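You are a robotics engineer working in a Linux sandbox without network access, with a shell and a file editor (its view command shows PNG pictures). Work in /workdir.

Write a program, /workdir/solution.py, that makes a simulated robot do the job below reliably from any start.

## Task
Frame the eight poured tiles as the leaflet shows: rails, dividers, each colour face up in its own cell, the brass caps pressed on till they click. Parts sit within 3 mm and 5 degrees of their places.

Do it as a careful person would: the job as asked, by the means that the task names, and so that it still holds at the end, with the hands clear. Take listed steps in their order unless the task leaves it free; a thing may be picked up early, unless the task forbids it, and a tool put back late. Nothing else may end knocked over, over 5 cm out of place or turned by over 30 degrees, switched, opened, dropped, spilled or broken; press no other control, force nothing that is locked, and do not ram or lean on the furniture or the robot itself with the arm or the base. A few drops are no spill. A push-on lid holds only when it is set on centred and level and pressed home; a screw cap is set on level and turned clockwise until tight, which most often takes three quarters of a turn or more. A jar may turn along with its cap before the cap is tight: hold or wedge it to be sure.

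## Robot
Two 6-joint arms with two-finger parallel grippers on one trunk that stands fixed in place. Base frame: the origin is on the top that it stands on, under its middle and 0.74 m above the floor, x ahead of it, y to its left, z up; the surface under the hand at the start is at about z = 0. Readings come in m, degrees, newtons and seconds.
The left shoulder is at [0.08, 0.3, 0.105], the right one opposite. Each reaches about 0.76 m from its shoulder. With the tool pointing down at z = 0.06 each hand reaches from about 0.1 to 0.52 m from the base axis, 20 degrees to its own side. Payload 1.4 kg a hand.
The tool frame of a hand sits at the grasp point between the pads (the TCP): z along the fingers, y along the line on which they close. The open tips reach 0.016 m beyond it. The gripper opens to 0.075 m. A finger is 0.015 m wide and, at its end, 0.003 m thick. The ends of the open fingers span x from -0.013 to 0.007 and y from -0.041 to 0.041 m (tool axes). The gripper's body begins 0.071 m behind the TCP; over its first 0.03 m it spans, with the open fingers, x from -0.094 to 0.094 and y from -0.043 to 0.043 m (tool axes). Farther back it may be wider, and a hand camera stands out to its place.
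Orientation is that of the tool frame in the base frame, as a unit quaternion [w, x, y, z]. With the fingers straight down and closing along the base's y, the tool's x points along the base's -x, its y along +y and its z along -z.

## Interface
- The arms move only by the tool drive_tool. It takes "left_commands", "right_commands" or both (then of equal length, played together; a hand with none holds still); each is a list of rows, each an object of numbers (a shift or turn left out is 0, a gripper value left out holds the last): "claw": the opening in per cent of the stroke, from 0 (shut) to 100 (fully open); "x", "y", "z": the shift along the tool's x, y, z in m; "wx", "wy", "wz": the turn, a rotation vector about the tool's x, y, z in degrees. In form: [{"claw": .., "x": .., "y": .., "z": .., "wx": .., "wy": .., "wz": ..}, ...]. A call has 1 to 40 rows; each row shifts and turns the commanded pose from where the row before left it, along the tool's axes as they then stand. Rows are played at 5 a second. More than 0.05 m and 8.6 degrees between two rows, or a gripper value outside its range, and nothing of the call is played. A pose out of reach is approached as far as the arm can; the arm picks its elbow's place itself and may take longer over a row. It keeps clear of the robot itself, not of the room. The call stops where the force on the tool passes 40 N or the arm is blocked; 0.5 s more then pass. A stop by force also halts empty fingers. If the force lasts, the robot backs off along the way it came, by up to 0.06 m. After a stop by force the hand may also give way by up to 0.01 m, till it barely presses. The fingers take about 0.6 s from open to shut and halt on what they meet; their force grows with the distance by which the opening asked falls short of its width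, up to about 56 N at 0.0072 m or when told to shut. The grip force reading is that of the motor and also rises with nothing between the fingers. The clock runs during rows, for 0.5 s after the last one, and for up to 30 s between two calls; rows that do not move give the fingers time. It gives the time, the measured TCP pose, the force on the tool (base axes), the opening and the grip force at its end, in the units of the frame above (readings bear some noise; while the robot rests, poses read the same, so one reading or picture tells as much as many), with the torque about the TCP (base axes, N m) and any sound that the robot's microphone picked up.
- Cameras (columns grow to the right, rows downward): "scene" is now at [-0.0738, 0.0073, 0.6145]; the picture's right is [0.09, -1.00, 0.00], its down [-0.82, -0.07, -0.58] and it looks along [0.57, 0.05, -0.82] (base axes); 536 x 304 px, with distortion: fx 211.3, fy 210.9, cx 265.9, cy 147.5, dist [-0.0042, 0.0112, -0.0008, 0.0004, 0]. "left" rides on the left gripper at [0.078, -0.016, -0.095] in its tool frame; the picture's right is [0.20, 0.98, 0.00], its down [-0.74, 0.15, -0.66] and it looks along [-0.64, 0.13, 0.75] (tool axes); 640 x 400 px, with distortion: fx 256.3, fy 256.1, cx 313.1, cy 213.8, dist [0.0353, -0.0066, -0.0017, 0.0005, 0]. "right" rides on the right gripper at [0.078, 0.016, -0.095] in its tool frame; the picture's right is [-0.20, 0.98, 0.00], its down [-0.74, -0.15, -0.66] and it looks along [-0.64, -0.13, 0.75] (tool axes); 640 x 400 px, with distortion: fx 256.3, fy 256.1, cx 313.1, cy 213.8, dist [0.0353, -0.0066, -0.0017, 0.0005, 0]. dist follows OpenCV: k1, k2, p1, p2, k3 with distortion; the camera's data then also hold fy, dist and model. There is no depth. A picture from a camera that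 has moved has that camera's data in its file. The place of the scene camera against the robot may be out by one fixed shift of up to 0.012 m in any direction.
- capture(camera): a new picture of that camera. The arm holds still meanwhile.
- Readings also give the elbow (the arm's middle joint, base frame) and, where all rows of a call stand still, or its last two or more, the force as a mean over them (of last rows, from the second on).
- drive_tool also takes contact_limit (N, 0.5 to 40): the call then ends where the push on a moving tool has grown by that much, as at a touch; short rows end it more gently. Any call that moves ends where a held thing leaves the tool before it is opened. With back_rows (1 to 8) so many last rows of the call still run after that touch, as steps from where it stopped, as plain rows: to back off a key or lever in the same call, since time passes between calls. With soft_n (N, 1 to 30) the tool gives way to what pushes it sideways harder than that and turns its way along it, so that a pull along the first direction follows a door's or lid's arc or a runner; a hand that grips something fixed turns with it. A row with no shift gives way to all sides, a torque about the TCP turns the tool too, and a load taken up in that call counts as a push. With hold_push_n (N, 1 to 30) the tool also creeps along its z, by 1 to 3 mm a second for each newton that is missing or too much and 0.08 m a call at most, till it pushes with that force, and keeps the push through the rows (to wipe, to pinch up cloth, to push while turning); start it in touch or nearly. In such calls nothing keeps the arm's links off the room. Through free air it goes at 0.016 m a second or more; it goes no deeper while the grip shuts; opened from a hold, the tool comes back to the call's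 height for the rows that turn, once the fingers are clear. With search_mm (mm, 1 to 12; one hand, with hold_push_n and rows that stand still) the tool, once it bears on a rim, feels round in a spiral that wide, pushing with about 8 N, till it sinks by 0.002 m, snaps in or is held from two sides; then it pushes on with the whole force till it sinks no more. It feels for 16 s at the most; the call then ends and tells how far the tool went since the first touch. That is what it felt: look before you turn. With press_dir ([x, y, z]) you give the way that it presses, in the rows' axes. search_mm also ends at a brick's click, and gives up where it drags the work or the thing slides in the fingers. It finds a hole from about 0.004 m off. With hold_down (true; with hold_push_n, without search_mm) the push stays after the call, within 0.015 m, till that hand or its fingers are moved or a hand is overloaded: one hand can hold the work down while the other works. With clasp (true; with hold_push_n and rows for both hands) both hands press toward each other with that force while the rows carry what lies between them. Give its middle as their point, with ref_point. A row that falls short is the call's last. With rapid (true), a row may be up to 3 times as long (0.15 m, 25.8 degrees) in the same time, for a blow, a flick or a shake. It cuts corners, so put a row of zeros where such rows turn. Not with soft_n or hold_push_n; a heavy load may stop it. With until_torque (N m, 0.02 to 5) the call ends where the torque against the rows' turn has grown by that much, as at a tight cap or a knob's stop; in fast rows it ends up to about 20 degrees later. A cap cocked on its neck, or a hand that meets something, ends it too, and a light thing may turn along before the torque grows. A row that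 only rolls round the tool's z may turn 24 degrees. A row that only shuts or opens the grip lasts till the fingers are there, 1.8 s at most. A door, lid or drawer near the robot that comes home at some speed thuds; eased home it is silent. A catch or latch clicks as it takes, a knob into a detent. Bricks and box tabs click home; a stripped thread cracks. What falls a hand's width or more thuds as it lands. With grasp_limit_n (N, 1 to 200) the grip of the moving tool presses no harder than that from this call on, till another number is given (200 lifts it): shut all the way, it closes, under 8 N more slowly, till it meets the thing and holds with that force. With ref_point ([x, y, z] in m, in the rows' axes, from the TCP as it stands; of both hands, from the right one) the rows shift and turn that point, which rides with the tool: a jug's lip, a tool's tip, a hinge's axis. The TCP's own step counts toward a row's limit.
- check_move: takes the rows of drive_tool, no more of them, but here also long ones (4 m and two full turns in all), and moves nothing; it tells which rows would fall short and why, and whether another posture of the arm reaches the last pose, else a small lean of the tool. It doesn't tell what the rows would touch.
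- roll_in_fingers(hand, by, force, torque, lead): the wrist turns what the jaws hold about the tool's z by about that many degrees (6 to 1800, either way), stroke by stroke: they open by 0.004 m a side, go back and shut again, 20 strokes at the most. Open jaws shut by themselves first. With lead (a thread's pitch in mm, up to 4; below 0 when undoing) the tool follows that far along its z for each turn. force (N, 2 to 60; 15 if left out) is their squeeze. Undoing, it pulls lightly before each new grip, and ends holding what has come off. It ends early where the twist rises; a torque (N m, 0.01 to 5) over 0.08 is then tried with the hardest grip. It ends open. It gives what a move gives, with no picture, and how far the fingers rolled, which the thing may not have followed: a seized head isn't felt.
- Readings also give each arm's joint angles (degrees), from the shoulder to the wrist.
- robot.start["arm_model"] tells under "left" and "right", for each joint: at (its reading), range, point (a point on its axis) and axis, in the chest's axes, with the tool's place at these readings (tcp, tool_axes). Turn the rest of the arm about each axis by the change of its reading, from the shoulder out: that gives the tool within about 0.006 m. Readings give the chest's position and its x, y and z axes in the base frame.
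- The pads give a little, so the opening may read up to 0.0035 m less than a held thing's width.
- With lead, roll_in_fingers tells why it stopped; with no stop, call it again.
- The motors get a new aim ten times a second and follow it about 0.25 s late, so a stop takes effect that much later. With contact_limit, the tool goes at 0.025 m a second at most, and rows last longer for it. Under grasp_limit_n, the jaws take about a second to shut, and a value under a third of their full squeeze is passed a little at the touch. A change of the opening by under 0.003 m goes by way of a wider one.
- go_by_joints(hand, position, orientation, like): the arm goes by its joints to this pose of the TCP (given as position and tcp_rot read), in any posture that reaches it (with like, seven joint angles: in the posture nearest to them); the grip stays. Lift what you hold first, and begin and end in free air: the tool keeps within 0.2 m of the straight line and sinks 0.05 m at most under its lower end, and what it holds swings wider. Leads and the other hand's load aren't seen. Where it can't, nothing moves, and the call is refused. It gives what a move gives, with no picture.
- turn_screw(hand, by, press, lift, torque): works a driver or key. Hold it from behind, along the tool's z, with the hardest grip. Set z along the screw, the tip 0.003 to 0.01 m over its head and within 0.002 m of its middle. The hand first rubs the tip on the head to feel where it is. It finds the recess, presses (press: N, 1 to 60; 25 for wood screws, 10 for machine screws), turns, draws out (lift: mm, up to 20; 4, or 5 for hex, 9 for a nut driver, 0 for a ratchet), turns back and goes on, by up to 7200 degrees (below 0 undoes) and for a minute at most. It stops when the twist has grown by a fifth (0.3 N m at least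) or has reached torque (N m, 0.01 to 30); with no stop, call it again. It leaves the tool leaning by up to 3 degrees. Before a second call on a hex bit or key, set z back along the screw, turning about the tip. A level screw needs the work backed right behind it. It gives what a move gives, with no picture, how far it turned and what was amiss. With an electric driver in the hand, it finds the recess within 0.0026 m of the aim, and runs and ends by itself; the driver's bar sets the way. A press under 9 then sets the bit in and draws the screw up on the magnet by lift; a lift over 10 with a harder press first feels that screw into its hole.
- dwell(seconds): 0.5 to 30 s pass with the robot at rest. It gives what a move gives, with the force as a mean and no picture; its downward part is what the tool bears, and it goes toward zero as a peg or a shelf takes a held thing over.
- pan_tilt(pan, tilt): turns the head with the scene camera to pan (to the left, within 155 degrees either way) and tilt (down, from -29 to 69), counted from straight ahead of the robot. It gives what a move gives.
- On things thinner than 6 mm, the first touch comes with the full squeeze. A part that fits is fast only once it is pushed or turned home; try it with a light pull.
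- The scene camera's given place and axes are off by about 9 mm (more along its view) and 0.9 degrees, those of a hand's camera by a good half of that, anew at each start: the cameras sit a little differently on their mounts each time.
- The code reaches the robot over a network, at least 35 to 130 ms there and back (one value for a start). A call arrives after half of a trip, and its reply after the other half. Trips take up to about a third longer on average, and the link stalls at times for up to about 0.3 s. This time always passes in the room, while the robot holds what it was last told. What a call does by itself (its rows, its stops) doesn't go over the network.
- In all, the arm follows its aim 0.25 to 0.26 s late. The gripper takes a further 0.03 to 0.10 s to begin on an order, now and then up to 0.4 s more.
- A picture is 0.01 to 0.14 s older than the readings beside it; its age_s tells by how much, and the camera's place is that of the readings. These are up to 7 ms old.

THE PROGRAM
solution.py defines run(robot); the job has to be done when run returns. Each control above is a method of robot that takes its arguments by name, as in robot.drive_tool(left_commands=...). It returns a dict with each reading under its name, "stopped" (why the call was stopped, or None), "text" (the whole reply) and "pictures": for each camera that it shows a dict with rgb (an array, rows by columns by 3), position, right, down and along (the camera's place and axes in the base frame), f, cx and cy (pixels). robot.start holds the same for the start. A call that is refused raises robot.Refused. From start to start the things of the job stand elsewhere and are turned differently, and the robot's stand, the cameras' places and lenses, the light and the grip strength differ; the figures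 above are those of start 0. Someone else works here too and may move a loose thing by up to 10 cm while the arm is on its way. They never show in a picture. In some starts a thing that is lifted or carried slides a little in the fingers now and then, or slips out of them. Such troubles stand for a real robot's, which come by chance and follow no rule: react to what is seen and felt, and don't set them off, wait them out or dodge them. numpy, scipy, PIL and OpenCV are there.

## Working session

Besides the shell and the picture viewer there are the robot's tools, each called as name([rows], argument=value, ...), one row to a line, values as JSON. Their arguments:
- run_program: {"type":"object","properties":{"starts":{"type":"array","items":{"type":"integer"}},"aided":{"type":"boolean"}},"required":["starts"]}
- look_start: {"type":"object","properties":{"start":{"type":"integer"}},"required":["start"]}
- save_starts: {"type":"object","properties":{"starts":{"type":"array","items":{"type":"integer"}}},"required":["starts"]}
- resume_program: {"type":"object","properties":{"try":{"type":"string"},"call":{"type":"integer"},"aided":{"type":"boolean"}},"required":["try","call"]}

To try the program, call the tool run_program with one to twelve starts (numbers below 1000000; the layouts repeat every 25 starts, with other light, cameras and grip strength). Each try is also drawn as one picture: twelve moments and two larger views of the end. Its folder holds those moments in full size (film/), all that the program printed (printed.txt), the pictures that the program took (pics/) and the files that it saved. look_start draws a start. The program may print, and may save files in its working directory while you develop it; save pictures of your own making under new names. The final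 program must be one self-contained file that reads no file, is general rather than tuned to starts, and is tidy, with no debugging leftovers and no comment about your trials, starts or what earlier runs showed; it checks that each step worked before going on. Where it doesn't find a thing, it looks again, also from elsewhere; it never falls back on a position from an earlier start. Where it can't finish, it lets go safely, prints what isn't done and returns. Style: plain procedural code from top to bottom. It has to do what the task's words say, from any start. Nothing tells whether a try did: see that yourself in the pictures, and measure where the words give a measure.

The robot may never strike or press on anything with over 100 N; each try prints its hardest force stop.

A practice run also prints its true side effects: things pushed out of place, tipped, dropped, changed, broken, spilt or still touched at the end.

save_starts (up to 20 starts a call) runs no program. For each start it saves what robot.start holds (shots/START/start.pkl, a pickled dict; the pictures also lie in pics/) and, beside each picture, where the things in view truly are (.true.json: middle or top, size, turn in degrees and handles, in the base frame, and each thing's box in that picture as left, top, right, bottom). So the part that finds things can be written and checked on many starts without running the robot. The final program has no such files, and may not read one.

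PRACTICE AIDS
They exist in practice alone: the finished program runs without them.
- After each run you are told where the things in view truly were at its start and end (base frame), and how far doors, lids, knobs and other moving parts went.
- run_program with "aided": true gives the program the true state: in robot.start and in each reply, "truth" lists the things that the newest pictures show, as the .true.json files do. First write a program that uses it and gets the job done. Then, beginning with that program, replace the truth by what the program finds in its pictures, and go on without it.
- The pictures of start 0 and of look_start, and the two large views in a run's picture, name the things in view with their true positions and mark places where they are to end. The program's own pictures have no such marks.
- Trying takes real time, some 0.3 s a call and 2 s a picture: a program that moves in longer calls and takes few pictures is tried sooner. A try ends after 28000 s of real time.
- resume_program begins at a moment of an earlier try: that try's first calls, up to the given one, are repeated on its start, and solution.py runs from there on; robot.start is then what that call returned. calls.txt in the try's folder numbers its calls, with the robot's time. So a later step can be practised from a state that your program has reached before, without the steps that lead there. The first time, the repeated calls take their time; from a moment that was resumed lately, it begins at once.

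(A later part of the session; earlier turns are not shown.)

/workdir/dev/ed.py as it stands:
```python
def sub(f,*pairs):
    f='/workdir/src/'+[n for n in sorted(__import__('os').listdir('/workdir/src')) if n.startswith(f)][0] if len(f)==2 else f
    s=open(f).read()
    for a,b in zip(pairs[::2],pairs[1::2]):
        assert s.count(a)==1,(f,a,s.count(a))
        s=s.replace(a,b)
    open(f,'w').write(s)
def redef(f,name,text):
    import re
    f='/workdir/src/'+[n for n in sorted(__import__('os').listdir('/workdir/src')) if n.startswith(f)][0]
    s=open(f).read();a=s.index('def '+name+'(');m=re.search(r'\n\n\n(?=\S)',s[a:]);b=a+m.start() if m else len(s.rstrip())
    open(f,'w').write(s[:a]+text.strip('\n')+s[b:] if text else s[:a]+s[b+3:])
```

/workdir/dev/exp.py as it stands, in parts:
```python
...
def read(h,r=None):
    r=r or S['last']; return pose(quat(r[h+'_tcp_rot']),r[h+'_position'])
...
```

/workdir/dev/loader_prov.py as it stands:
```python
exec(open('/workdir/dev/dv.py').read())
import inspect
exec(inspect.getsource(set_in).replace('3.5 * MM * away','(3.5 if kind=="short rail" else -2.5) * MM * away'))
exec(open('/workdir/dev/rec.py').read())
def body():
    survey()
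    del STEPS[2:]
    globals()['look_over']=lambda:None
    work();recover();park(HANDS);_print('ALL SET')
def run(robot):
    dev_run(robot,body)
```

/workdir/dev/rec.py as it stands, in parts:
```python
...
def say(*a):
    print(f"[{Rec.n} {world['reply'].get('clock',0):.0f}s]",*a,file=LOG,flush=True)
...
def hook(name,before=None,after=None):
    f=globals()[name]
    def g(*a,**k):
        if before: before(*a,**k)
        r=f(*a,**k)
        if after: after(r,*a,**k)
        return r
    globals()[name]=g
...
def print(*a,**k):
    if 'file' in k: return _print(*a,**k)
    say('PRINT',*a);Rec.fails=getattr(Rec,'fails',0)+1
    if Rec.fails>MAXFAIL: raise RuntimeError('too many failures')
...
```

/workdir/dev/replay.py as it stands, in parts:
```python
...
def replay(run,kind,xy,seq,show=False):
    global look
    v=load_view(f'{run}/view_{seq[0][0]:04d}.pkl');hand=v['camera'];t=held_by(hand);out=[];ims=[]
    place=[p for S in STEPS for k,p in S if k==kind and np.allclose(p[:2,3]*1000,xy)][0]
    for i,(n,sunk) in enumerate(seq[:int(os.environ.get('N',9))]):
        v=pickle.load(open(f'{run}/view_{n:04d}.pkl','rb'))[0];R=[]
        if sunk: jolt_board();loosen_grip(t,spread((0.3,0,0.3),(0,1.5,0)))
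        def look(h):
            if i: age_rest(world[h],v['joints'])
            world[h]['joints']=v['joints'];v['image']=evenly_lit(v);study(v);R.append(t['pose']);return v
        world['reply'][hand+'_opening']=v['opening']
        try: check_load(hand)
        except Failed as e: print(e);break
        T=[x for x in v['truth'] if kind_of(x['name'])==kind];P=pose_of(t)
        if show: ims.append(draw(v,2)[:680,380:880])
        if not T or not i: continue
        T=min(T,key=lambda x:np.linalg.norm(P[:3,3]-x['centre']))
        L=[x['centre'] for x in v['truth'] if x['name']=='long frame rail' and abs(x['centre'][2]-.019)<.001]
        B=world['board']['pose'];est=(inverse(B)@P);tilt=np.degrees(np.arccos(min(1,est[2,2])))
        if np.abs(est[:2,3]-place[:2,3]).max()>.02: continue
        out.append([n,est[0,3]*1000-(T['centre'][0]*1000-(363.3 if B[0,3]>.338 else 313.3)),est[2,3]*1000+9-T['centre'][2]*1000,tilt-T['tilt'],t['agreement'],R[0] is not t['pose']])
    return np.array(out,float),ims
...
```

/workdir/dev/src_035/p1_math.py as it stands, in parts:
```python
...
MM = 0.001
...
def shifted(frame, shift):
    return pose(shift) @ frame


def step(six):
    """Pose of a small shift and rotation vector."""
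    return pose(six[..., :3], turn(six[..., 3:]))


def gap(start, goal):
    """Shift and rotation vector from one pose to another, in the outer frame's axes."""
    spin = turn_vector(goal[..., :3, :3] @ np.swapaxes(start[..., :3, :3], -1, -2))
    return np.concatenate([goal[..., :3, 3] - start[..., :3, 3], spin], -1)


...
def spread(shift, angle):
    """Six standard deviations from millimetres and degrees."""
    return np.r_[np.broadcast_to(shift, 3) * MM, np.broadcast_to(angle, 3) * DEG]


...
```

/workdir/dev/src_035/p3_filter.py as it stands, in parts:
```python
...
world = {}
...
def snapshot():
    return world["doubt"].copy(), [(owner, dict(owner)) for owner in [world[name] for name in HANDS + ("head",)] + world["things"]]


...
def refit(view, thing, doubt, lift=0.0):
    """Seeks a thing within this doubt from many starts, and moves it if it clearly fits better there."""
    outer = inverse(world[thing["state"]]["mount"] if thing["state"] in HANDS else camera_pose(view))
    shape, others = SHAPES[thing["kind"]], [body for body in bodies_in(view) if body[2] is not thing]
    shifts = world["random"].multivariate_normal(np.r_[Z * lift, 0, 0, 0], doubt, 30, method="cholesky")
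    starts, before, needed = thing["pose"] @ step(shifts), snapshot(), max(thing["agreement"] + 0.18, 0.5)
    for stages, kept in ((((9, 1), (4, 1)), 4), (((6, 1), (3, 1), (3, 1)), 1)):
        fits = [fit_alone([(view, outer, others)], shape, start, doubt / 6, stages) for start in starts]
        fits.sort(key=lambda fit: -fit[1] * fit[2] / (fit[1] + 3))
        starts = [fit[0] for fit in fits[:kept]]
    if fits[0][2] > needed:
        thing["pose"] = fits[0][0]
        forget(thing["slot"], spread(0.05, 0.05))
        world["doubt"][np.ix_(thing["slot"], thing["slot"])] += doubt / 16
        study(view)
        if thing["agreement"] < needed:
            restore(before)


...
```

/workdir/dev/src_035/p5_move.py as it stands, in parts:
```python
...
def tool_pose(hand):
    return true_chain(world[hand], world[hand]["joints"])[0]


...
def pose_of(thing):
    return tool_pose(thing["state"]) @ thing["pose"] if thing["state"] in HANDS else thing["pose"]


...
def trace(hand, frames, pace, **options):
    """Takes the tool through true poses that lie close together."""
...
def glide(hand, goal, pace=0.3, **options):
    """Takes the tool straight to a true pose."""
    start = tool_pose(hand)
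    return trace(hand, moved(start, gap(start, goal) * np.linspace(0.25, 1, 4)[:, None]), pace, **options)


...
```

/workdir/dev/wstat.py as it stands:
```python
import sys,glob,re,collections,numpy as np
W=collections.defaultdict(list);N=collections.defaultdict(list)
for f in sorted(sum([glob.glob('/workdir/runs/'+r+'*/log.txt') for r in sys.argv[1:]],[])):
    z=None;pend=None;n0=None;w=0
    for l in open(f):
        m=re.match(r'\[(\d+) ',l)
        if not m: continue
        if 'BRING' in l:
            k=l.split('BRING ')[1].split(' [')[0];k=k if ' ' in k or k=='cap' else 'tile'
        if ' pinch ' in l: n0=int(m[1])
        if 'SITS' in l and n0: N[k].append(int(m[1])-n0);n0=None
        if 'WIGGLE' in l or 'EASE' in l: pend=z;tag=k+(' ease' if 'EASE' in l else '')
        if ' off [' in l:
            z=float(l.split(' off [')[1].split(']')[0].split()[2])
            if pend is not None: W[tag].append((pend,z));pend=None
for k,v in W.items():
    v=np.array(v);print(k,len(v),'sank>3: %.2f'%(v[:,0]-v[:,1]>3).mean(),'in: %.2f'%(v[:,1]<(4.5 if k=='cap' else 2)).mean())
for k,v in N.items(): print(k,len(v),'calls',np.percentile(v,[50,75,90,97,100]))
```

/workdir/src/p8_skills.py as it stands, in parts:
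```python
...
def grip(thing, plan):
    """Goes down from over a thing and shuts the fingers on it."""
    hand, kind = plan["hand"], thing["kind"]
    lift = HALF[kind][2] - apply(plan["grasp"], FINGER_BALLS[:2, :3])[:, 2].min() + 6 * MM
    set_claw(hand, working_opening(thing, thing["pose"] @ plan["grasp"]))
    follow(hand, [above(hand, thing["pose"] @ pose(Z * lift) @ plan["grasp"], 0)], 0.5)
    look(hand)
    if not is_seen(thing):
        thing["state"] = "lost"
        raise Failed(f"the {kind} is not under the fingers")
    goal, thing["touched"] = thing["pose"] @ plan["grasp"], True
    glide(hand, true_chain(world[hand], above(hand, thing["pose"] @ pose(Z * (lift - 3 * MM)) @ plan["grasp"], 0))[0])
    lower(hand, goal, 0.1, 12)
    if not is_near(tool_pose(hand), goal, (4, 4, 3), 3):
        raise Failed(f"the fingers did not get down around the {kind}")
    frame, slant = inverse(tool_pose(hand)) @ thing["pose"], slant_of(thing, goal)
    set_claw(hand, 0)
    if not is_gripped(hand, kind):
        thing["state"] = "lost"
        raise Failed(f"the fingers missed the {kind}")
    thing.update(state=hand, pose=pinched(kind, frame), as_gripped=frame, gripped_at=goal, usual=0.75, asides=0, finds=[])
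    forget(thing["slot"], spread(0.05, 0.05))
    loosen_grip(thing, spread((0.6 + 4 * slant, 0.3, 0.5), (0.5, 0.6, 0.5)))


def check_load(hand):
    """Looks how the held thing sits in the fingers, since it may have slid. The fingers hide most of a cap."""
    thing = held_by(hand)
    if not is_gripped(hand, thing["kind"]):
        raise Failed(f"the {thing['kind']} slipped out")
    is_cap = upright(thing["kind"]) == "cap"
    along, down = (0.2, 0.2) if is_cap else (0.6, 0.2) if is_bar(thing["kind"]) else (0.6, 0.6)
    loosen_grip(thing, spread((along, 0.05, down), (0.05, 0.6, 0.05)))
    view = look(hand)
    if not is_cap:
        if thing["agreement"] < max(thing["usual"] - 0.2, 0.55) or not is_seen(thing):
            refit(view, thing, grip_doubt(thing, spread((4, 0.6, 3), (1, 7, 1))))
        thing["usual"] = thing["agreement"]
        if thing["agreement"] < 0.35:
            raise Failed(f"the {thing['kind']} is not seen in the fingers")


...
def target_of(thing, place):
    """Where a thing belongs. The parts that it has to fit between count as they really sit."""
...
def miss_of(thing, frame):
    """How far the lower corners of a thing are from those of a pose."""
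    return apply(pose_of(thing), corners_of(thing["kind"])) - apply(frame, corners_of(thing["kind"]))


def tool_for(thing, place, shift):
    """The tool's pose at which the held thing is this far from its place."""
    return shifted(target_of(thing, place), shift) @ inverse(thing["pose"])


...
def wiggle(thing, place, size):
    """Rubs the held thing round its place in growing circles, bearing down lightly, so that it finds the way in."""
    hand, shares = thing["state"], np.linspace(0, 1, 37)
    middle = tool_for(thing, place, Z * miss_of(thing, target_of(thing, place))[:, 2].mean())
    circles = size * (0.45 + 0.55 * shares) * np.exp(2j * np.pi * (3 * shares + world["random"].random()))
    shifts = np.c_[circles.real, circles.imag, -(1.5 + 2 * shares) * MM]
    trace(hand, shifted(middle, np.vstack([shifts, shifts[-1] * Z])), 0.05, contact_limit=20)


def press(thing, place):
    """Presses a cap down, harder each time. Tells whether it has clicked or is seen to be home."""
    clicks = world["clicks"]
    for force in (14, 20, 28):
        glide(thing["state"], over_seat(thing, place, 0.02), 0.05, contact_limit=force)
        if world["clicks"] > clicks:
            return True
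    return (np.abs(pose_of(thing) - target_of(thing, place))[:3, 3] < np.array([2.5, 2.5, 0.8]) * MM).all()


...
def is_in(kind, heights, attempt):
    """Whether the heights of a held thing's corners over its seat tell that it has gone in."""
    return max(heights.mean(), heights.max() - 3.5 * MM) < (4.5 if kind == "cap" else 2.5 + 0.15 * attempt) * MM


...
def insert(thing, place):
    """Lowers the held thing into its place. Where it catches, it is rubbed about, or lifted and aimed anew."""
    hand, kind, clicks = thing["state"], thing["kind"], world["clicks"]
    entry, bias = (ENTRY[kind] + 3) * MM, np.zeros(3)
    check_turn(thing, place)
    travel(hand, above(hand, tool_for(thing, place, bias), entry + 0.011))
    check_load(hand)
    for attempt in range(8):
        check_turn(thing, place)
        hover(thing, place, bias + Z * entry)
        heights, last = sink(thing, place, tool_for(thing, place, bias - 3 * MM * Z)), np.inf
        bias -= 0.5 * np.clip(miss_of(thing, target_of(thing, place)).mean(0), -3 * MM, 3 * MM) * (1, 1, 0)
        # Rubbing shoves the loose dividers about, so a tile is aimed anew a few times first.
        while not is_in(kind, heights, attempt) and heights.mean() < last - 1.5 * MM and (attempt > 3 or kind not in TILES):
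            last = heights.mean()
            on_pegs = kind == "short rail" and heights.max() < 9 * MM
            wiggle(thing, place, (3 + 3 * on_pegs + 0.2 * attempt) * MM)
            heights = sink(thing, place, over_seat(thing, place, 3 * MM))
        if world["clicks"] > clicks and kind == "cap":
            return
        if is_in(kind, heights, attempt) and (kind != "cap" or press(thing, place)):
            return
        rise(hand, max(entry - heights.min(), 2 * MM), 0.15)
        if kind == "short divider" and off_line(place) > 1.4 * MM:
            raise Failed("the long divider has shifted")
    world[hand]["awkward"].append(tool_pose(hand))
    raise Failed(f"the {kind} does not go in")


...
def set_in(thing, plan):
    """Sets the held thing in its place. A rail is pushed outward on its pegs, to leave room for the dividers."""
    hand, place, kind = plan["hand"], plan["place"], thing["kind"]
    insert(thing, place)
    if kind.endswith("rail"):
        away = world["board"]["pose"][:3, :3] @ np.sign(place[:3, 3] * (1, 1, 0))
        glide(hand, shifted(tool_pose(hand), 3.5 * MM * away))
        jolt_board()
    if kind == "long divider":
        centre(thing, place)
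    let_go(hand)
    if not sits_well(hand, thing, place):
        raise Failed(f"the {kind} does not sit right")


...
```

```bash
cd /workdir; sed -n 1,200p src/p2_shapes.py
```

```text
# ---------------------------------------------------------------- shapes (in millimetres)

# Colours as they look once the picture is scaled so that the table has its own colour.
TABLE = np.array([205.0, 180.0, 135.0])
COLOURS = {
    "grey": (120, 122, 121), "wood": (240, 220, 155), "peg": (190, 130, 72), "brown": (108, 82, 62),
    "white": (250, 250, 238), "brass": (190, 140, 30), "bore": (85, 55, 10), "black": (45, 42, 38),
    "teal": (47, 170, 174), "gold": (238, 175, 62), "cream": (252, 242, 195), "green": (136, 212, 47),
    "blue": (70, 90, 182), "purple": (108, 58, 145), "pink": (255, 130, 178), "red": (212, 56, 53),
}
SIDE_LIGHT = np.array([0.55, 0.49, 0.42])
TILES = ("teal", "gold", "cream", "green", "blue", "purple", "pink", "red")
SIZES = {"nest": (182, 310, 11.4), "board": (160, 288, 8), "long rail": (288, 22, 12), "short rail": (160, 22, 12),
         "cap": (16, 16, 13), "long divider": (243, 12, 10), "short divider": (115, 12, 10)}
SIZES.update({colour: (50, 50, 20) for colour in TILES})
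HALF = {kind: np.array(size) * MM / 2 for kind, size in SIZES.items()}
PARTS = list(SIZES)[2:]
HALF.update(peg=np.array([4, 4, 10]) * MM, rack=np.array([107, 80, 69]) * MM, leaflet=np.array([80, 210, 133]) * MM)
# A part that has tumbled counts as a kind of its own, with a level frame: its name with one of these endings.
STANCES = ("", " on its side", " upside down")
BOARD_TOP = 13 * MM
RAIL_BEVEL = (0.38, 0.38, 0.67)
HOLE = 4.7
# Pixels by which light and blur may make a whole body look fatter or thinner.
GROWTH = 0.6


def solid(corners, colour, side_light=SIDE_LIGHT):
    """A convex solid with its faces, their colours, and sample points along its edges."""
    corners = np.array(corners, float) * MM
    planes = ConvexHull(corners).equations
    planes = planes[np.unique(np.round(planes, 5) + 0.0, axis=0, return_index=True)[1]]
    lies_on = np.abs(corners @ planes[:, :3].T + planes[:, 3]) < 1e-7
    edges = []
    for i, j in itertools.combinations(range(len(corners)), 2):
        faces = planes[lies_on[i] & lies_on[j], :3]
        if len(faces) >= 2:
            span = corners[j] - corners[i]
            count = max(1, round(np.linalg.norm(span) / (1.5 * MM)))
            edges += [np.r_[corners[i] + span * (k + 0.5) / count, span / count, faces[0], faces[1]]
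                      for k in range(count)]
    colours = np.where(planes[:, 2:3] > 0.5, 1.0, side_light) * COLOURS[colour]
    return {"corners": corners, "planes": planes, "edges": np.array(edges), "colour": colour, "colours": colours}


def block(colour, xs, ys, zs, side_light=SIDE_LIGHT):
    return solid(list(itertools.product(xs, ys, zs)), colour, side_light)


def turned(colour, x, y, rings):
    angles = np.arange(12) * np.pi / 6
    return solid([(x + 1.02 * r * np.cos(a), y + 1.02 * r * np.sin(a), z) for r, z in rings for a in angles], colour)


def bevelled(colour, half, bevel):
    return solid([np.multiply(signs, half - np.multiply(bevel, 1 - axis))
                  for signs in itertools.product((-1, 1), repeat=3) for axis in (X, Y, Z)], colour)


def lap(middle, zs):
    """The thin end of a rail with its hole."""
    part = block("brown", middle + np.sign(middle) * np.array([-11.5, 11]), (-11, 11), zs)
    rims = turned("brown", middle, 0, [(HOLE, z) for z in zs])["edges"] * ((1,) * 6 + (-1, -1, 1) * 2)
    return part | {"hole": middle * MM, "edges": np.vstack([part["edges"], rims[rims[:, 5] == 0]])}


def finger(side, pad, shift=0.0):
    """The solids of one finger, from its tip up, grown by pad."""
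    rings = [[(x, side * (y + shift), z) for x in (7 + pad, back - pad) for y in (inner - pad, outer + pad)]
             for z, back, inner, outer in ((16 + pad, -5.5, 0.4, 3.1), (-10.2, -27.5, 1, 7.6),
                                           (-46.1, -61.9, 3.9, 22.5), (-62.6, -98.5, 5.4, 51))]
    return [solid(lower + upper, "black") for lower, upper in zip(rings, rings[1:])]


def upright(kind):
    return kind.removesuffix(STANCES[1]).removesuffix(STANCES[2])


def is_bar(kind):
    return upright(kind).endswith(("rail", "divider"))


def tipped(kind, angle):
    """The turn by which a part goes from one stance toward the next."""
    return turn((X if is_bar(kind) else Y) * angle * DEG)


def stance_turn(kind):
    """The pose of the upright part in the frame of a stance."""
    return pose(axes=tipped(kind, 90 * STANCES.index(kind.removeprefix(upright(kind)))))


def make_shapes():
    shapes = {colour: [bevelled(colour, (25, 25, 10), 0.8)] for colour in TILES}
    walls = [((-90.9, -80.7), (-155.1, 155.1)), ((80.7, 90.9), (30, 155.1)), ((80.7, 90.9), (-155.1, -30)),
             ((-80.7, 80.7), (144.7, 155.1)), ((-80.7, 80.7), (-155.1, -144.7))]
    shapes["nest"] = [block("grey", xs, ys, (-5.7, 5.7)) for xs, ys in walls]
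    shapes["nest"] += [block("black", (-80.7, 80.7), (-144.7, 144.7), (-5.7, -0.7)),
                       block("grey", (80.7, 90.9), (-30, 30), (-5.7, -0.7))]
    shapes["board"] = [block("wood", (-80, 80), (-144, 144), (-4, 4), 0.45 * SIDE_LIGHT),
                       block("brass", (80, 103), (-12, 12), (-4, -2))]
    shapes["board"] += [turned("peg", x, y, ((3.9, 4), (3.9, 22.5), (3, 24))) for x in (-69, 69) for y in (-133, 133)]
    shapes["long rail"] = [bevelled("brown", (121.7, 11, 6), RAIL_BEVEL), lap(-133, (-6, 0)), lap(133, (-6, 0))]
    shapes["short rail"] = [bevelled("brown", (57.6, 11, 6), RAIL_BEVEL), lap(-69, (0, 6)), lap(69, (0, 6))]
    shapes["long divider"] = [block("white", (-121.5, 121.5), (-6, 6), (-5, 0))]
    shapes["long divider"] += [block("white", (x - 25.5, x + 25.5), (-6, 6), (0, 5)) for x in (-96, -32, 32, 96)]
    shapes["short divider"] = [block("white", (-57.5, 57.5), (-6, 6), (0, 5))]
    shapes["short divider"] += [block("white", (x - 25.5, x + 25.5), (-6, 6), (-5, 0)) for x in (-32, 32)]
    shapes["cap"] = [turned("brass", 0, 0, ((8, -6.5), (8, 2.5), (6, 5.3), (2.5, 6.5))),
                     turned("bore", 0, 0, ((4.3, -6.55), (4.3, -6.45)))]
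    sheet = [(x + 0.577 * z, y, z) for x in (0, 3) for y in (-210, 210) for z in (-127, 133)]
    shapes["leaflet"] = [solid(sheet, "white", 0.85)]
    shapes["rack"] = [block("peg", (-60, 60), (-78, 78), (-69, -61))]
    for y in (-60, -20, 20, 60):
        shapes["rack"] += [block("white", (-105, 105), (y - 2, y + 2), (-61, 69), 0.62),
                           block("peg", (-50, 50), (y - 10, y + 10), (-61, -31))]
    for kind in [part + stance for part in PARTS for stance in STANCES[1:]]:
        shapes[kind] = [solid(apply(stance_turn(kind), part["corners"]) / MM, part["colour"])
                        for part in shapes[upright(kind)]]
        HALF[kind] = np.abs(stance_turn(kind)[:3, :3] @ HALF[upright(kind)])
    return shapes


SHAPES = make_shapes()
FINGER_MASKS = {side: finger(side, 0.8) for side in (-1, 1)}
PALM_MASK = [block("black", (-95, 9), (-90, 90), (-100, -64.5))]


# ---------------------------------------------------------------- pictures

def to_pixels(view, rays):
    k1, k2, p1, p2, k3 = view["dist"]
    x, y = rays[..., 0], rays[..., 1]
    square = np.minimum(x * x + y * y, 4)
    scale = 1 + square * (k1 + square * (k2 + square * k3))
    return np.stack([view["f"] * (x * scale + 2 * p1 * x * y + p2 * (square + 2 * x * x)) + view["cx"],
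                     view["fy"] * (y * scale + p1 * (square + 2 * y * y) + 2 * p2 * x * y) + view["cy"]], -1)


def to_rays(view, pixels):
    lens = np.array([[view["f"], 0, view["cx"]], [0, view["fy"], view["cy"]], [0, 0, 1]])
    return cv2.undistortPoints(np.array(pixels, float).reshape(-1, 1, 2), lens, np.array(view["dist"])).reshape(-1, 2)


def project(view, points):
    """Pixels of points in the camera's frame; those behind it land far outside the picture."""
    depth = points[..., 2:]
    return np.where(depth > 0.01, to_pixels(view, points[..., :2] / np.maximum(depth, 0.01)), -1e4)


def sample(image, pixels, outside=cv2.BORDER_CONSTANT):
    pixels = pixels.astype(np.float32)
    return cv2.remap(image, pixels[..., 0], pixels[..., 1], cv2.INTER_LINEAR, borderMode=outside)


def cast(rays, bodies):
    """Depth, colour and body number along camera rays.

    A body is (solids, pose in the camera, use). Its use is true if its edges are to be matched, False if it is
    only background, and None if it masks the picture.
    """
    rays = np.c_[rays, np.ones(len(rays))].astype(np.float32)
    depth, colour, owner = np.full(len(rays), 9.0), np.tile(TABLE, (len(rays), 1)), np.full(len(rays), -1)
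    for number, (solids, frame, _) in enumerate(bodies):
        for part in solids:
            corners = apply(frame, part["corners"])
            if corners[:, 2].min() > 0.01:
                flat = corners[:, :2] / corners[:, 2:]
                (left, top), (right, bottom) = flat.min(0), flat.max(0)
                near = np.flatnonzero((rays[:, 0] > left) & (rays[:, 0] < right)
                                      & (rays[:, 1] > top) & (rays[:, 1] < bottom))
            else:
                near = np.arange(len(rays) * (corners[:, 2].max() > 0.01))
            normals = part["planes"][:, :3] @ frame[:3, :3].T
            heights = part["planes"][:, 3] - normals @ frame[:3, 3]
            front = heights > 0
            if not len(near) or not front.any():
                continue
            nearness = (normals / -heights[:, None]).astype(np.float32) @ rays[near].T
            entry, behind = nearness[front].min(0), nearness[~front].max(0)
            paint = part["colours"][front][nearness[front].argmin(0)]
            if "hole" in part:
                ends = apply(inverse(frame), rays[near] / np.maximum([entry, behind], 0.1)[..., None])
                enters, leaves = np.hypot(ends[..., 0] - part["hole"], ends[..., 1]) < HOLE * MM
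                entry, paint[enters] = np.where(enters, 1.001 * behind * ~leaves, entry), part["colours"].min(0)
            hit = entry > np.maximum(behind, 1 / depth[near])
            depth[near[hit]], colour[near[hit]], owner[near[hit]] = 1 / entry[hit], paint[hit], number
    return depth, colour, owner


def edge_samples(view, bodies, spacing):
    """Visible points on the bodies' edges: place in the camera's frame, normal in the picture, body number."""
    height, width = view["image"].shape[:2]
    found = [np.zeros((0, 6))]
    for number, (solids, frame, use) in enumerate(bodies):
        if not use:
            continue
        edges = np.vstack([part["edges"] for part in solids])
```

```bash
cd /workdir; export OPENBLAS_NUM_THREADS=1; cat > /tmp/p1.py <<'E'
import inspect
src=inspect.getsource(check_load).replace('max(thing["usual"] - 0.2, 0.55)','max(thing["usual"] - 0.12, 0.55) or not thing.setdefault("n",[]) and thing["agreement"]<0.85').replace('thing["usual"] = thing["agreement"]','thing["usual"] = thing["agreement"];thing["n"]=[1]')
exec(src)
src=inspect.getsource(refit).replace('max(thing["agreement"] + 0.18, 0.5)','max(thing["agreement"] + min(0.18,0.5*(1-thing["agreement"])), 0.5)').replace("    if fits[0][2] > needed:","    print('   refit',round(thing['agreement'],2),fits[0][1],round(fits[0][2],2),np.round(gap(thing['pose'],fits[0][0])/spread(1,1),1))\n    if fits[0][2] > needed:")
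exec(src)
E
(N=6 python3 dev/replay.py "short rail" 036 037 > /tmp/a.txt &  N=6 PATCH=/tmp/p1.py python3 dev/replay.py "short rail" 036 037 > /tmp/b.txt; wait); cat /tmp/a.txt; cat /tmp/b.txt
```

```text
036_start235 92 5 x 1.5 z -1.6 tilt 0.5 agree min 0.68 refits 0
036_start235 261 4 x 3.0 z -1.4 tilt 0.6 agree min 0.75 refits 0
036_start235 364 5 x 0.4 z 0.8 tilt -0.9 agree min 0.91 refits 0
036_start240 102 5 x 0.8 z -1.0 tilt 1.2 agree min 0.66 refits 0
036_start242 108 5 x 2.7 z 4.8 tilt -5.8 agree min 0.70 refits 0
036_start242 149 3 x 1.8 z -1.2 tilt 0.7 agree min 0.88 refits 0
036_start260 91 4 x 1.0 z -1.0 tilt 0.4 agree min 0.64 refits 0
036_start260 119 5 x 0.7 z -1.5 tilt -1.5 agree min 0.93 refits 0
036_start265 98 5 x 0.7 z -0.7 tilt -0.7 agree min 0.61 refits 0
036_start267 100 5 x 2.0 z -1.8 tilt 0.3 agree min 0.87 refits 0
036_start267 144 5 x 0.8 z -0.9 tilt 0.7 agree min 0.85 refits 0
036_start267 278 3 x 1.0 z -0.8 tilt 0.5 agree min 0.85 refits 0
037_start235 91 5 x 1.5 z -1.2 tilt 0.6 agree min 0.76 refits 0
037_start235 125 3 x 0.7 z -0.5 tilt 0.5 agree min 0.90 refits 0
037_start240 87 5 x -0.5 z 1.2 tilt -0.8 agree min 0.63 refits 0
037_start240 142 3 x 1.0 z -1.3 tilt -0.7 agree min 0.90 refits 0
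037_start242 105 5 x 2.3 z -1.2 tilt -1.3 agree min 0.76 refits 0
037_start242 160 5 x 2.2 z -0.5 tilt -0.9 agree min 0.78 refits 0
037_start242 243 5 x 2.6 z 5.9 tilt -6.0 agree min 0.71 refits 0
037_start260 95 3 x 0.8 z -1.1 tilt 0.4 agree min 0.74 refits 0
037_start260 119 3 x 0.9 z 0.7 tilt 0.4 agree min 0.93 refits 0
037_start265 88 5 x 0.5 z 0.5 tilt 0.5 agree min 0.66 refits 0
037_start265 137 4 x 2.1 z -0.7 tilt 0.6 agree min 0.83 refits 0
037_start267 106 3 x 2.1 z -1.1 tilt -0.9 agree min 0.85 refits 0
037_start267 130 3 x 1.3 z -1.0 tilt -1.8 agree min 0.89 refits 0
037_start267 156 4 x 2.2 z -1.0 tilt -1.0 agree min 0.86 refits 0
037_start267 185 4 x 2.1 z -1.0 tilt -0.8 agree min 0.83 refits 0
114 rms [1.22 1.36 1.34] mean [ 0.97 -0.13 -0.31] agree 0.83 refits 0.0 time 29
   refit 0.82 164 0.83 [-0.1 -0.2  0.2  0.8 -0.1 -0.1]
036_start235 92 5 x 1.5 z -1.6 tilt 0.5 agree min 0.68 refits 0
   refit 0.75 159 0.8 [-0.  -0.2  0.1  0.7 -0.1  0.1]
036_start235 261 4 x 3.0 z -1.4 tilt 0.6 agree min 0.75 refits 0
036_start235 364 5 x 0.4 z 0.8 tilt -0.9 agree min 0.91 refits 0
   refit 0.79 193 0.8 [-0.1 -0.1  0.6 -0.5 -0.4 -0.3]
036_start240 102 5 x 0.8 z -1.0 tilt 1.2 agree min 0.66 refits 0
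   refit 0.73 162 0.89 [ 3.6  0.2  3.6 -1.4  5.7 -0.2]
036_start242 108 5 x 0.5 z -1.0 tilt 1.7 agree min 0.81 refits 1
036_start242 149 3 x 1.8 z -1.2 tilt 0.7 agree min 0.88 refits 0
   refit 0.64 163 0.81 [ 0.4 -0.6  1.5  1.4  1.5  0.3]
036_start260 91 4 x 1.0 z -1.0 tilt 0.4 agree min 0.64 refits 0
   refit 0.81 207 0.86 [ 0.1  0.8 -0.3  0.3  0.1 -0.4]
036_start260 119 5 x 0.7 z -1.5 tilt -1.5 agree min 0.93 refits 0
   refit 0.78 206 0.8 [ 0.1  0.1 -0.4  0.6  0.1  0. ]
036_start265 98 5 x 0.7 z -0.7 tilt -0.7 agree min 0.61 refits 0
036_start267 100 5 x 2.0 z -1.8 tilt 0.3 agree min 0.87 refits 0
036_start267 144 5 x 0.8 z -0.9 tilt 0.7 agree min 0.85 refits 0
036_start267 278 3 x 1.0 z -0.8 tilt 0.5 agree min 0.85 refits 0
   refit 0.76 149 0.85 [-0.1 -0.2  0.3  1.7 -0.1 -0.1]
037_start235 91 5 x 1.5 z -1.2 tilt 0.6 agree min 0.76 refits 0
037_start235 125 3 x 0.7 z -0.5 tilt 0.5 agree min 0.90 refits 0
   refit 0.78 190 0.84 [ 0.1 -0.1 -0.3  1.   0.1  0.1]
   refit 0.65 164 0.95 [ 0.7  1.1 -3.1  2.2  2.5  0.7]
   refit 0.82 141 0.96 [-0.1  0.1  0.1 -1.8 -0.3 -0.3]
037_start240 87 5 x -1.0 z 5.1 tilt 4.3 agree min 0.78 refits 1
037_start240 142 3 x 1.0 z -1.3 tilt -0.7 agree min 0.90 refits 0
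037_start242 105 5 x 2.3 z -1.2 tilt -1.3 agree min 0.76 refits 0
   refit 0.83 177 0.83 [-0.7  0.3  1.5  0.6 -0.5 -0.2]
   refit 0.78 174 0.87 [ 1.1  0.4 -0.6 -1.2  1.1 -0.4]
037_start242 160 5 x 2.2 z -0.5 tilt -0.9 agree min 0.78 refits 0
   refit 0.79 177 0.94 [ 3.9 -0.5  5.2  0.5  6.6  0.5]
037_start242 243 5 x 1.1 z 0.7 tilt -0.9 agree min 0.74 refits 0
   refit 0.79 169 0.86 [ 0.   0.3 -0.5 -0.4 -0.2 -0.2]
037_start260 95 3 x 0.8 z -1.1 tilt 0.4 agree min 0.74 refits 0
   refit 0.84 204 0.86 [ 0.1  0.1 -0.4 -1.6  0.2 -0.3]
037_start260 119 3 x 0.9 z 0.7 tilt 0.4 agree min 0.93 refits 0
   refit 0.77 205 0.79 [-0.1 -0.2  0.4  0.2 -0.2  0.1]
037_start265 88 5 x 0.5 z 0.5 tilt 0.5 agree min 0.66 refits 0
037_start265 137 4 x 2.1 z -0.7 tilt 0.6 agree min 0.83 refits 0
037_start267 106 3 x 2.1 z -1.1 tilt -0.9 agree min 0.85 refits 0
037_start267 130 3 x 1.3 z -1.0 tilt -1.8 agree min 0.89 refits 0
037_start267 156 4 x 2.2 z -1.0 tilt -1.0 agree min 0.86 refits 0
037_start267 185 4 x 2.1 z -1.0 tilt -0.8 agree min 0.83 refits 0
114 rms [1.08 1.09 0.79] mean [ 0.83 -0.32  0.02] agree 0.85 refits 2.0 time 39
```

```bash
cd /workdir; export OPENBLAS_NUM_THREADS=1; cp -r src dev/src_037; N=6 python3 dev/replay.py "long rail" 036 037 | tail -30 > /tmp/a.txt
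cat > /tmp/e.py <<'E'
exec(open('/workdir/dev/ed.py').read())
sub('p8','usual=0.75','usual=1.0','thing["usual"] - 0.2','thing["usual"] - 0.17')
sub('p3','''    starts, before, needed = thing["pose"] @ step(shifts), snapshot(), max(thing["agreement"] + 0.18, 0.5)
''','''    starts, before = thing["pose"] @ step(shifts), snapshot()
    needed = max(min(thing["agreement"] + 0.18, (thing["agreement"] + 1) / 2), 0.5)
''')
sub('p8','''def press(thing, place):''','''def away_from_middle(place):
    return world["board"]["pose"][:3, :3] @ np.sign(place[:3, 3] * (1, 1, 0))


def ease(thing, place):
    """Frees a short rail that has caught on a long one: unloaded, it is drawn outward and toward its lower end."""
    middle = tool_for(thing, place, Z * miss_of(thing, target_of(thing, place))[:, 2].mean())
    along = pose_of(thing)[:3, 0]
    way = 6 * MM * (away_from_middle(place) - np.clip(40 * along[2], -0.7, 0.7) * along * (1, 1, 0))
    trace(thing["state"], shifted(middle, np.array([2 * MM * Z, way + 2 * MM * Z, way - 5 * MM * Z])), 0.05, contact_limit=20)


def press(thing, place):''')
sub('p8','''    return max(heights.mean(), heights.max() - 3.5 * MM) < (4.5 if kind == "cap" else 2.5 + 0.15 * attempt) * MM''',
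'''    slack = 1.5 * MM if kind.startswith("short") else 3.5 * MM
    return max(heights.mean(), heights.max() - slack) < (4.5 if kind == "cap" else 2.5 + 0.15 * attempt) * MM''')
sub('p8','''            on_pegs = kind == "short rail" and heights.max() < 9 * MM
            wiggle(thing, place, (3 + 3 * on_pegs + 0.2 * attempt) * MM)
''','''            if kind == "short rail" and heights.max() < 9 * MM and attempt % 2 == 0:
                ease(thing, place)
            else:
                wiggle(thing, place, (3 + 2 * kind.endswith("rail") + 0.2 * attempt) * MM)
''')
sub('p8','''        away = world["board"]["pose"][:3, :3] @ np.sign(place[:3, 3] * (1, 1, 0))
        glide(hand, shifted(tool_pose(hand), 3.5 * MM * away))''','''        glide(hand, shifted(tool_pose(hand), 3.5 * MM * away_from_middle(place)))''')
sub('p8','''    shifts = np.c_[circles.real, circles.imag, -(1.5 + 2 * shares) * MM]''','''    depths = 1 + 0.8 * shares if thing["kind"].endswith("rail") else 1.5 + 2 * shares
    shifts = np.c_[circles.real, circles.imag, -depths * MM]''')
E
python3 /tmp/e.py; cat >> dev/rec.py <<'E'
hook('ease',lambda t,p:say('EASE',np.round(miss_of(t,target_of(t,p))[:,2]*1000,1)))
E
sed -i 's/3.5 \* MM \* away/3.5 * MM * away/' dev/loader_prov.py; N=6 python3 dev/replay.py "long rail" 036 037 | tail -30 > /tmp/b.txt; diff /tmp/a.txt /tmp/b.txt; N=6 python3 dev/replay.py "short rail" 036 037 | tail -1; python3 dev/wstat.py 034 036 037
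```

```text
16c16
< 037_start240 63 3 x 1.1 z 0.4 tilt -0.7 agree min 0.80 refits 0
---
> 037_start240 63 3 x 2.0 z -3.9 tilt 3.5 agree min 0.94 refits 1
25c25
< 77 rms [1.01 0.83 0.44] mean [ 0.9  -0.5   0.02] agree 0.93 refits 0.0 time 19
---
> 77 rms [1.03 0.94 0.6 ] mean [ 0.91 -0.55  0.06] agree 0.93 refits 1.0 time 19
114 rms [1.22 1.36 1.34] mean [ 0.97 -0.13 -0.31] agree 0.83 refits 0.0 time 26
short rail 127 sank>3: 0.33 in: 0.13
long divider 3 sank>3: 1.00 in: 0.67
short divider 28 sank>3: 0.64 in: 0.46
long rail 8 sank>3: 1.00 in: 0.88
cap 4 sank>3: 0.75 in: 0.75
long rail 36 calls [15.  17.  19.  20.9 22. ]
short rail 35 calls [20.   32.5  63.8  91.72 99.  ]
cap 24 calls [14.   15.   17.4  21.41 29.  ]
long divider 6 calls [18.  22.  27.  30.5 32. ]
short divider 19 calls [20.   23.5  32.   46.44 54.  ]
tile 50 calls [13.   14.   21.   24.59 32.  ]
```

```bash
cd /workdir; export OPENBLAS_NUM_THREADS=1; sed -i "s/t=held_by(hand);out=\[\]/t=held_by(hand);t['usual']=1.0;out=[]/" dev/replay.py; cat dev/replay_show.py; cat > /tmp/p1.py <<'E'
import inspect
src=inspect.getsource(refit).replace("    if fits[0][2] > needed:","    print('   refit',round(thing['agreement'],2),thing['samples'],fits[0][1],round(fits[0][2],2),np.round(gap(thing['pose'],fits[0][0])/spread(1,1),1))\n    if fits[0][2] > needed:")
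exec(src)
E
(N=6 PATCH=/tmp/p1.py python3 dev/replay.py "long rail" 036 037 > /tmp/a.txt &  N=9 PATCH=/tmp/p1.py python3 dev/replay.py "short rail" 036 037 > /tmp/b.txt; wait); grep -A1 refit\  /tmp/a.txt; tail -1 /tmp/a.txt; grep -B3 'refits [1-9]' /tmp/b.txt; python3 dev/replay_show.py "long rail" 037_start240:63:0,1,2,3
```

```text
import sys
A=sys.argv[1:];__name__='x';exec(open('/workdir/dev/replay.py').read())
ims=[]
for a in A[1:]:
    r,n,ks=a.split(':');run=glob.glob('/workdir/runs/'+r+'*')[0]
    xy,seq=[s for s in sequences(run,A[0]) if s[1][0][0]==int(n)][0]
    o,I=replay(run,A[0],xy,seq,True);print(o);ims+=[I[int(k)] for k in ks]
mont(ims,'/workdir/pics/m.png',4,1)
   refit 0.72 212 191 0.85 [ 1.4  0.9 -3.9  0.7  1.2  0.2]
036_start235 67 3 x 1.5 z -0.8 tilt 0.5 agree min 0.71 refits 0
--
   refit 0.8 181 149 0.93 [ 2.2 -1.1  3.3 -2.   2.8  1.5]
037_start240 63 3 x 2.0 z -3.9 tilt 3.5 agree min 0.94 refits 1
77 rms [1.03 0.94 0.6 ] mean [ 0.91 -0.55  0.06] agree 0.93 refits 1.0 time 18
[[65.    0.83  0.16  0.25  0.94  0.  ]
 [67.    0.86  0.42 -0.67  0.97  0.  ]
 [70.    2.05 -3.89  3.51  0.94  1.  ]]Traceback (most recent call last):
  File "/workdir/dev/replay_show.py", line 7, in <module>
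    o,I=replay(run,A[0],xy,seq,True);print(o);ims+=[I[int(k)] for k in ks]
                                                      ~~~^^^
ValueError: invalid literal for int() with base 10: ','
```

```bash
cd /workdir; export OPENBLAS_NUM_THREADS=1; grep -n "usual" dev/replay.py; cat /tmp/b.txt | head -70; python3 dev/replay_show.py "long rail" 037_start240:63:23
```

```text
19:    v=load_view(f'{run}/view_{seq[0][0]:04d}.pkl');hand=v['camera'];t=held_by(hand);t['usual']=1.0;out=[];ims=[]
   refit 0.82 176 164 0.83 [-0.1 -0.2  0.2  0.8 -0.1 -0.1]
036_start235 92 8 x 1.5 z -1.6 tilt 0.5 agree min 0.68 refits 0
036_start235 261 4 x 3.0 z -1.4 tilt 0.6 agree min 0.75 refits 0
036_start235 364 8 x 0.4 z 1.2 tilt -1.1 agree min 0.91 refits 0
   refit 0.79 192 193 0.8 [-0.1 -0.1  0.6 -0.5 -0.4 -0.3]
036_start240 102 8 x 1.7 z -1.6 tilt 1.2 agree min 0.66 refits 0
036_start242 108 7 x 2.7 z 4.8 tilt -5.8 agree min 0.70 refits 0
036_start242 149 3 x 1.8 z -1.2 tilt 0.7 agree min 0.88 refits 0
   refit 0.64 169 163 0.81 [ 0.4 -0.6  1.5  1.4  1.5  0.3]
036_start260 91 4 x 1.0 z -1.0 tilt 0.4 agree min 0.64 refits 0
   refit 0.81 204 207 0.86 [ 0.1  0.8 -0.3  0.3  0.1 -0.4]
036_start260 119 8 x 1.2 z -1.5 tilt -1.6 agree min 0.92 refits 0
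   refit 0.78 208 206 0.8 [ 0.1  0.1 -0.4  0.6  0.1  0. ]
036_start265 98 8 x 1.3 z -1.5 tilt 0.8 agree min 0.61 refits 0
036_start267 100 8 x 2.0 z -1.8 tilt 0.8 agree min 0.86 refits 0
036_start267 144 8 x 0.8 z -1.6 tilt 0.7 agree min 0.84 refits 0
036_start267 278 3 x 1.0 z -0.8 tilt 0.5 agree min 0.85 refits 0
   refit 0.76 179 149 0.85 [-0.1 -0.2  0.3  1.7 -0.1 -0.1]
037_start235 91 5 x 1.5 z -1.2 tilt 0.6 agree min 0.76 refits 0
037_start235 125 3 x 0.7 z -0.5 tilt 0.5 agree min 0.90 refits 0
   refit 0.78 187 190 0.84 [ 0.1 -0.1 -0.3  1.   0.1  0.1]
037_start240 87 6 x -0.5 z 1.3 tilt -0.8 agree min 0.63 refits 0
037_start240 142 3 x 1.0 z -1.3 tilt -0.7 agree min 0.90 refits 0
037_start242 105 8 x 2.7 z -1.2 tilt -1.3 agree min 0.66 refits 0
037_start242 160 8 x 2.2 z -0.8 tilt -0.9 agree min 0.72 refits 0
   refit 0.79 176 177 0.94 [ 3.9 -0.5  5.2  0.5  6.6  0.5]
037_start242 243 8 x 2.7 z 0.7 tilt -1.6 agree min 0.71 refits 0
   refit 0.79 171 169 0.86 [ 0.   0.3 -0.5 -0.4 -0.2 -0.2]
037_start260 95 3 x 0.8 z -1.1 tilt 0.4 agree min 0.74 refits 0
037_start260 119 3 x 0.9 z 0.7 tilt 0.4 agree min 0.93 refits 0
   refit 0.77 205 205 0.79 [-0.1 -0.2  0.4  0.2 -0.2  0.1]
037_start265 88 5 x 0.5 z 0.5 tilt 0.5 agree min 0.66 refits 0
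037_start265 137 4 x 2.1 z -0.7 tilt 0.6 agree min 0.83 refits 0
037_start267 106 3 x 2.1 z -1.1 tilt -0.9 agree min 0.85 refits 0
037_start267 130 3 x 1.3 z -1.0 tilt -1.8 agree min 0.89 refits 0
037_start267 156 4 x 2.2 z -1.0 tilt -1.0 agree min 0.86 refits 0
037_start267 185 4 x 2.1 z -1.0 tilt -0.8 agree min 0.83 refits 0
147 rms [1.21 0.98 0.81] mean [ 0.99 -0.39 -0.13] agree 0.83 refits 0.0 time 37
[[65.    0.83  0.16  0.25  0.94  0.  ]
 [67.    0.86  0.42 -0.67  0.97  0.  ]
 [70.    2.05 -3.89  3.51  0.94  1.  ]]
```

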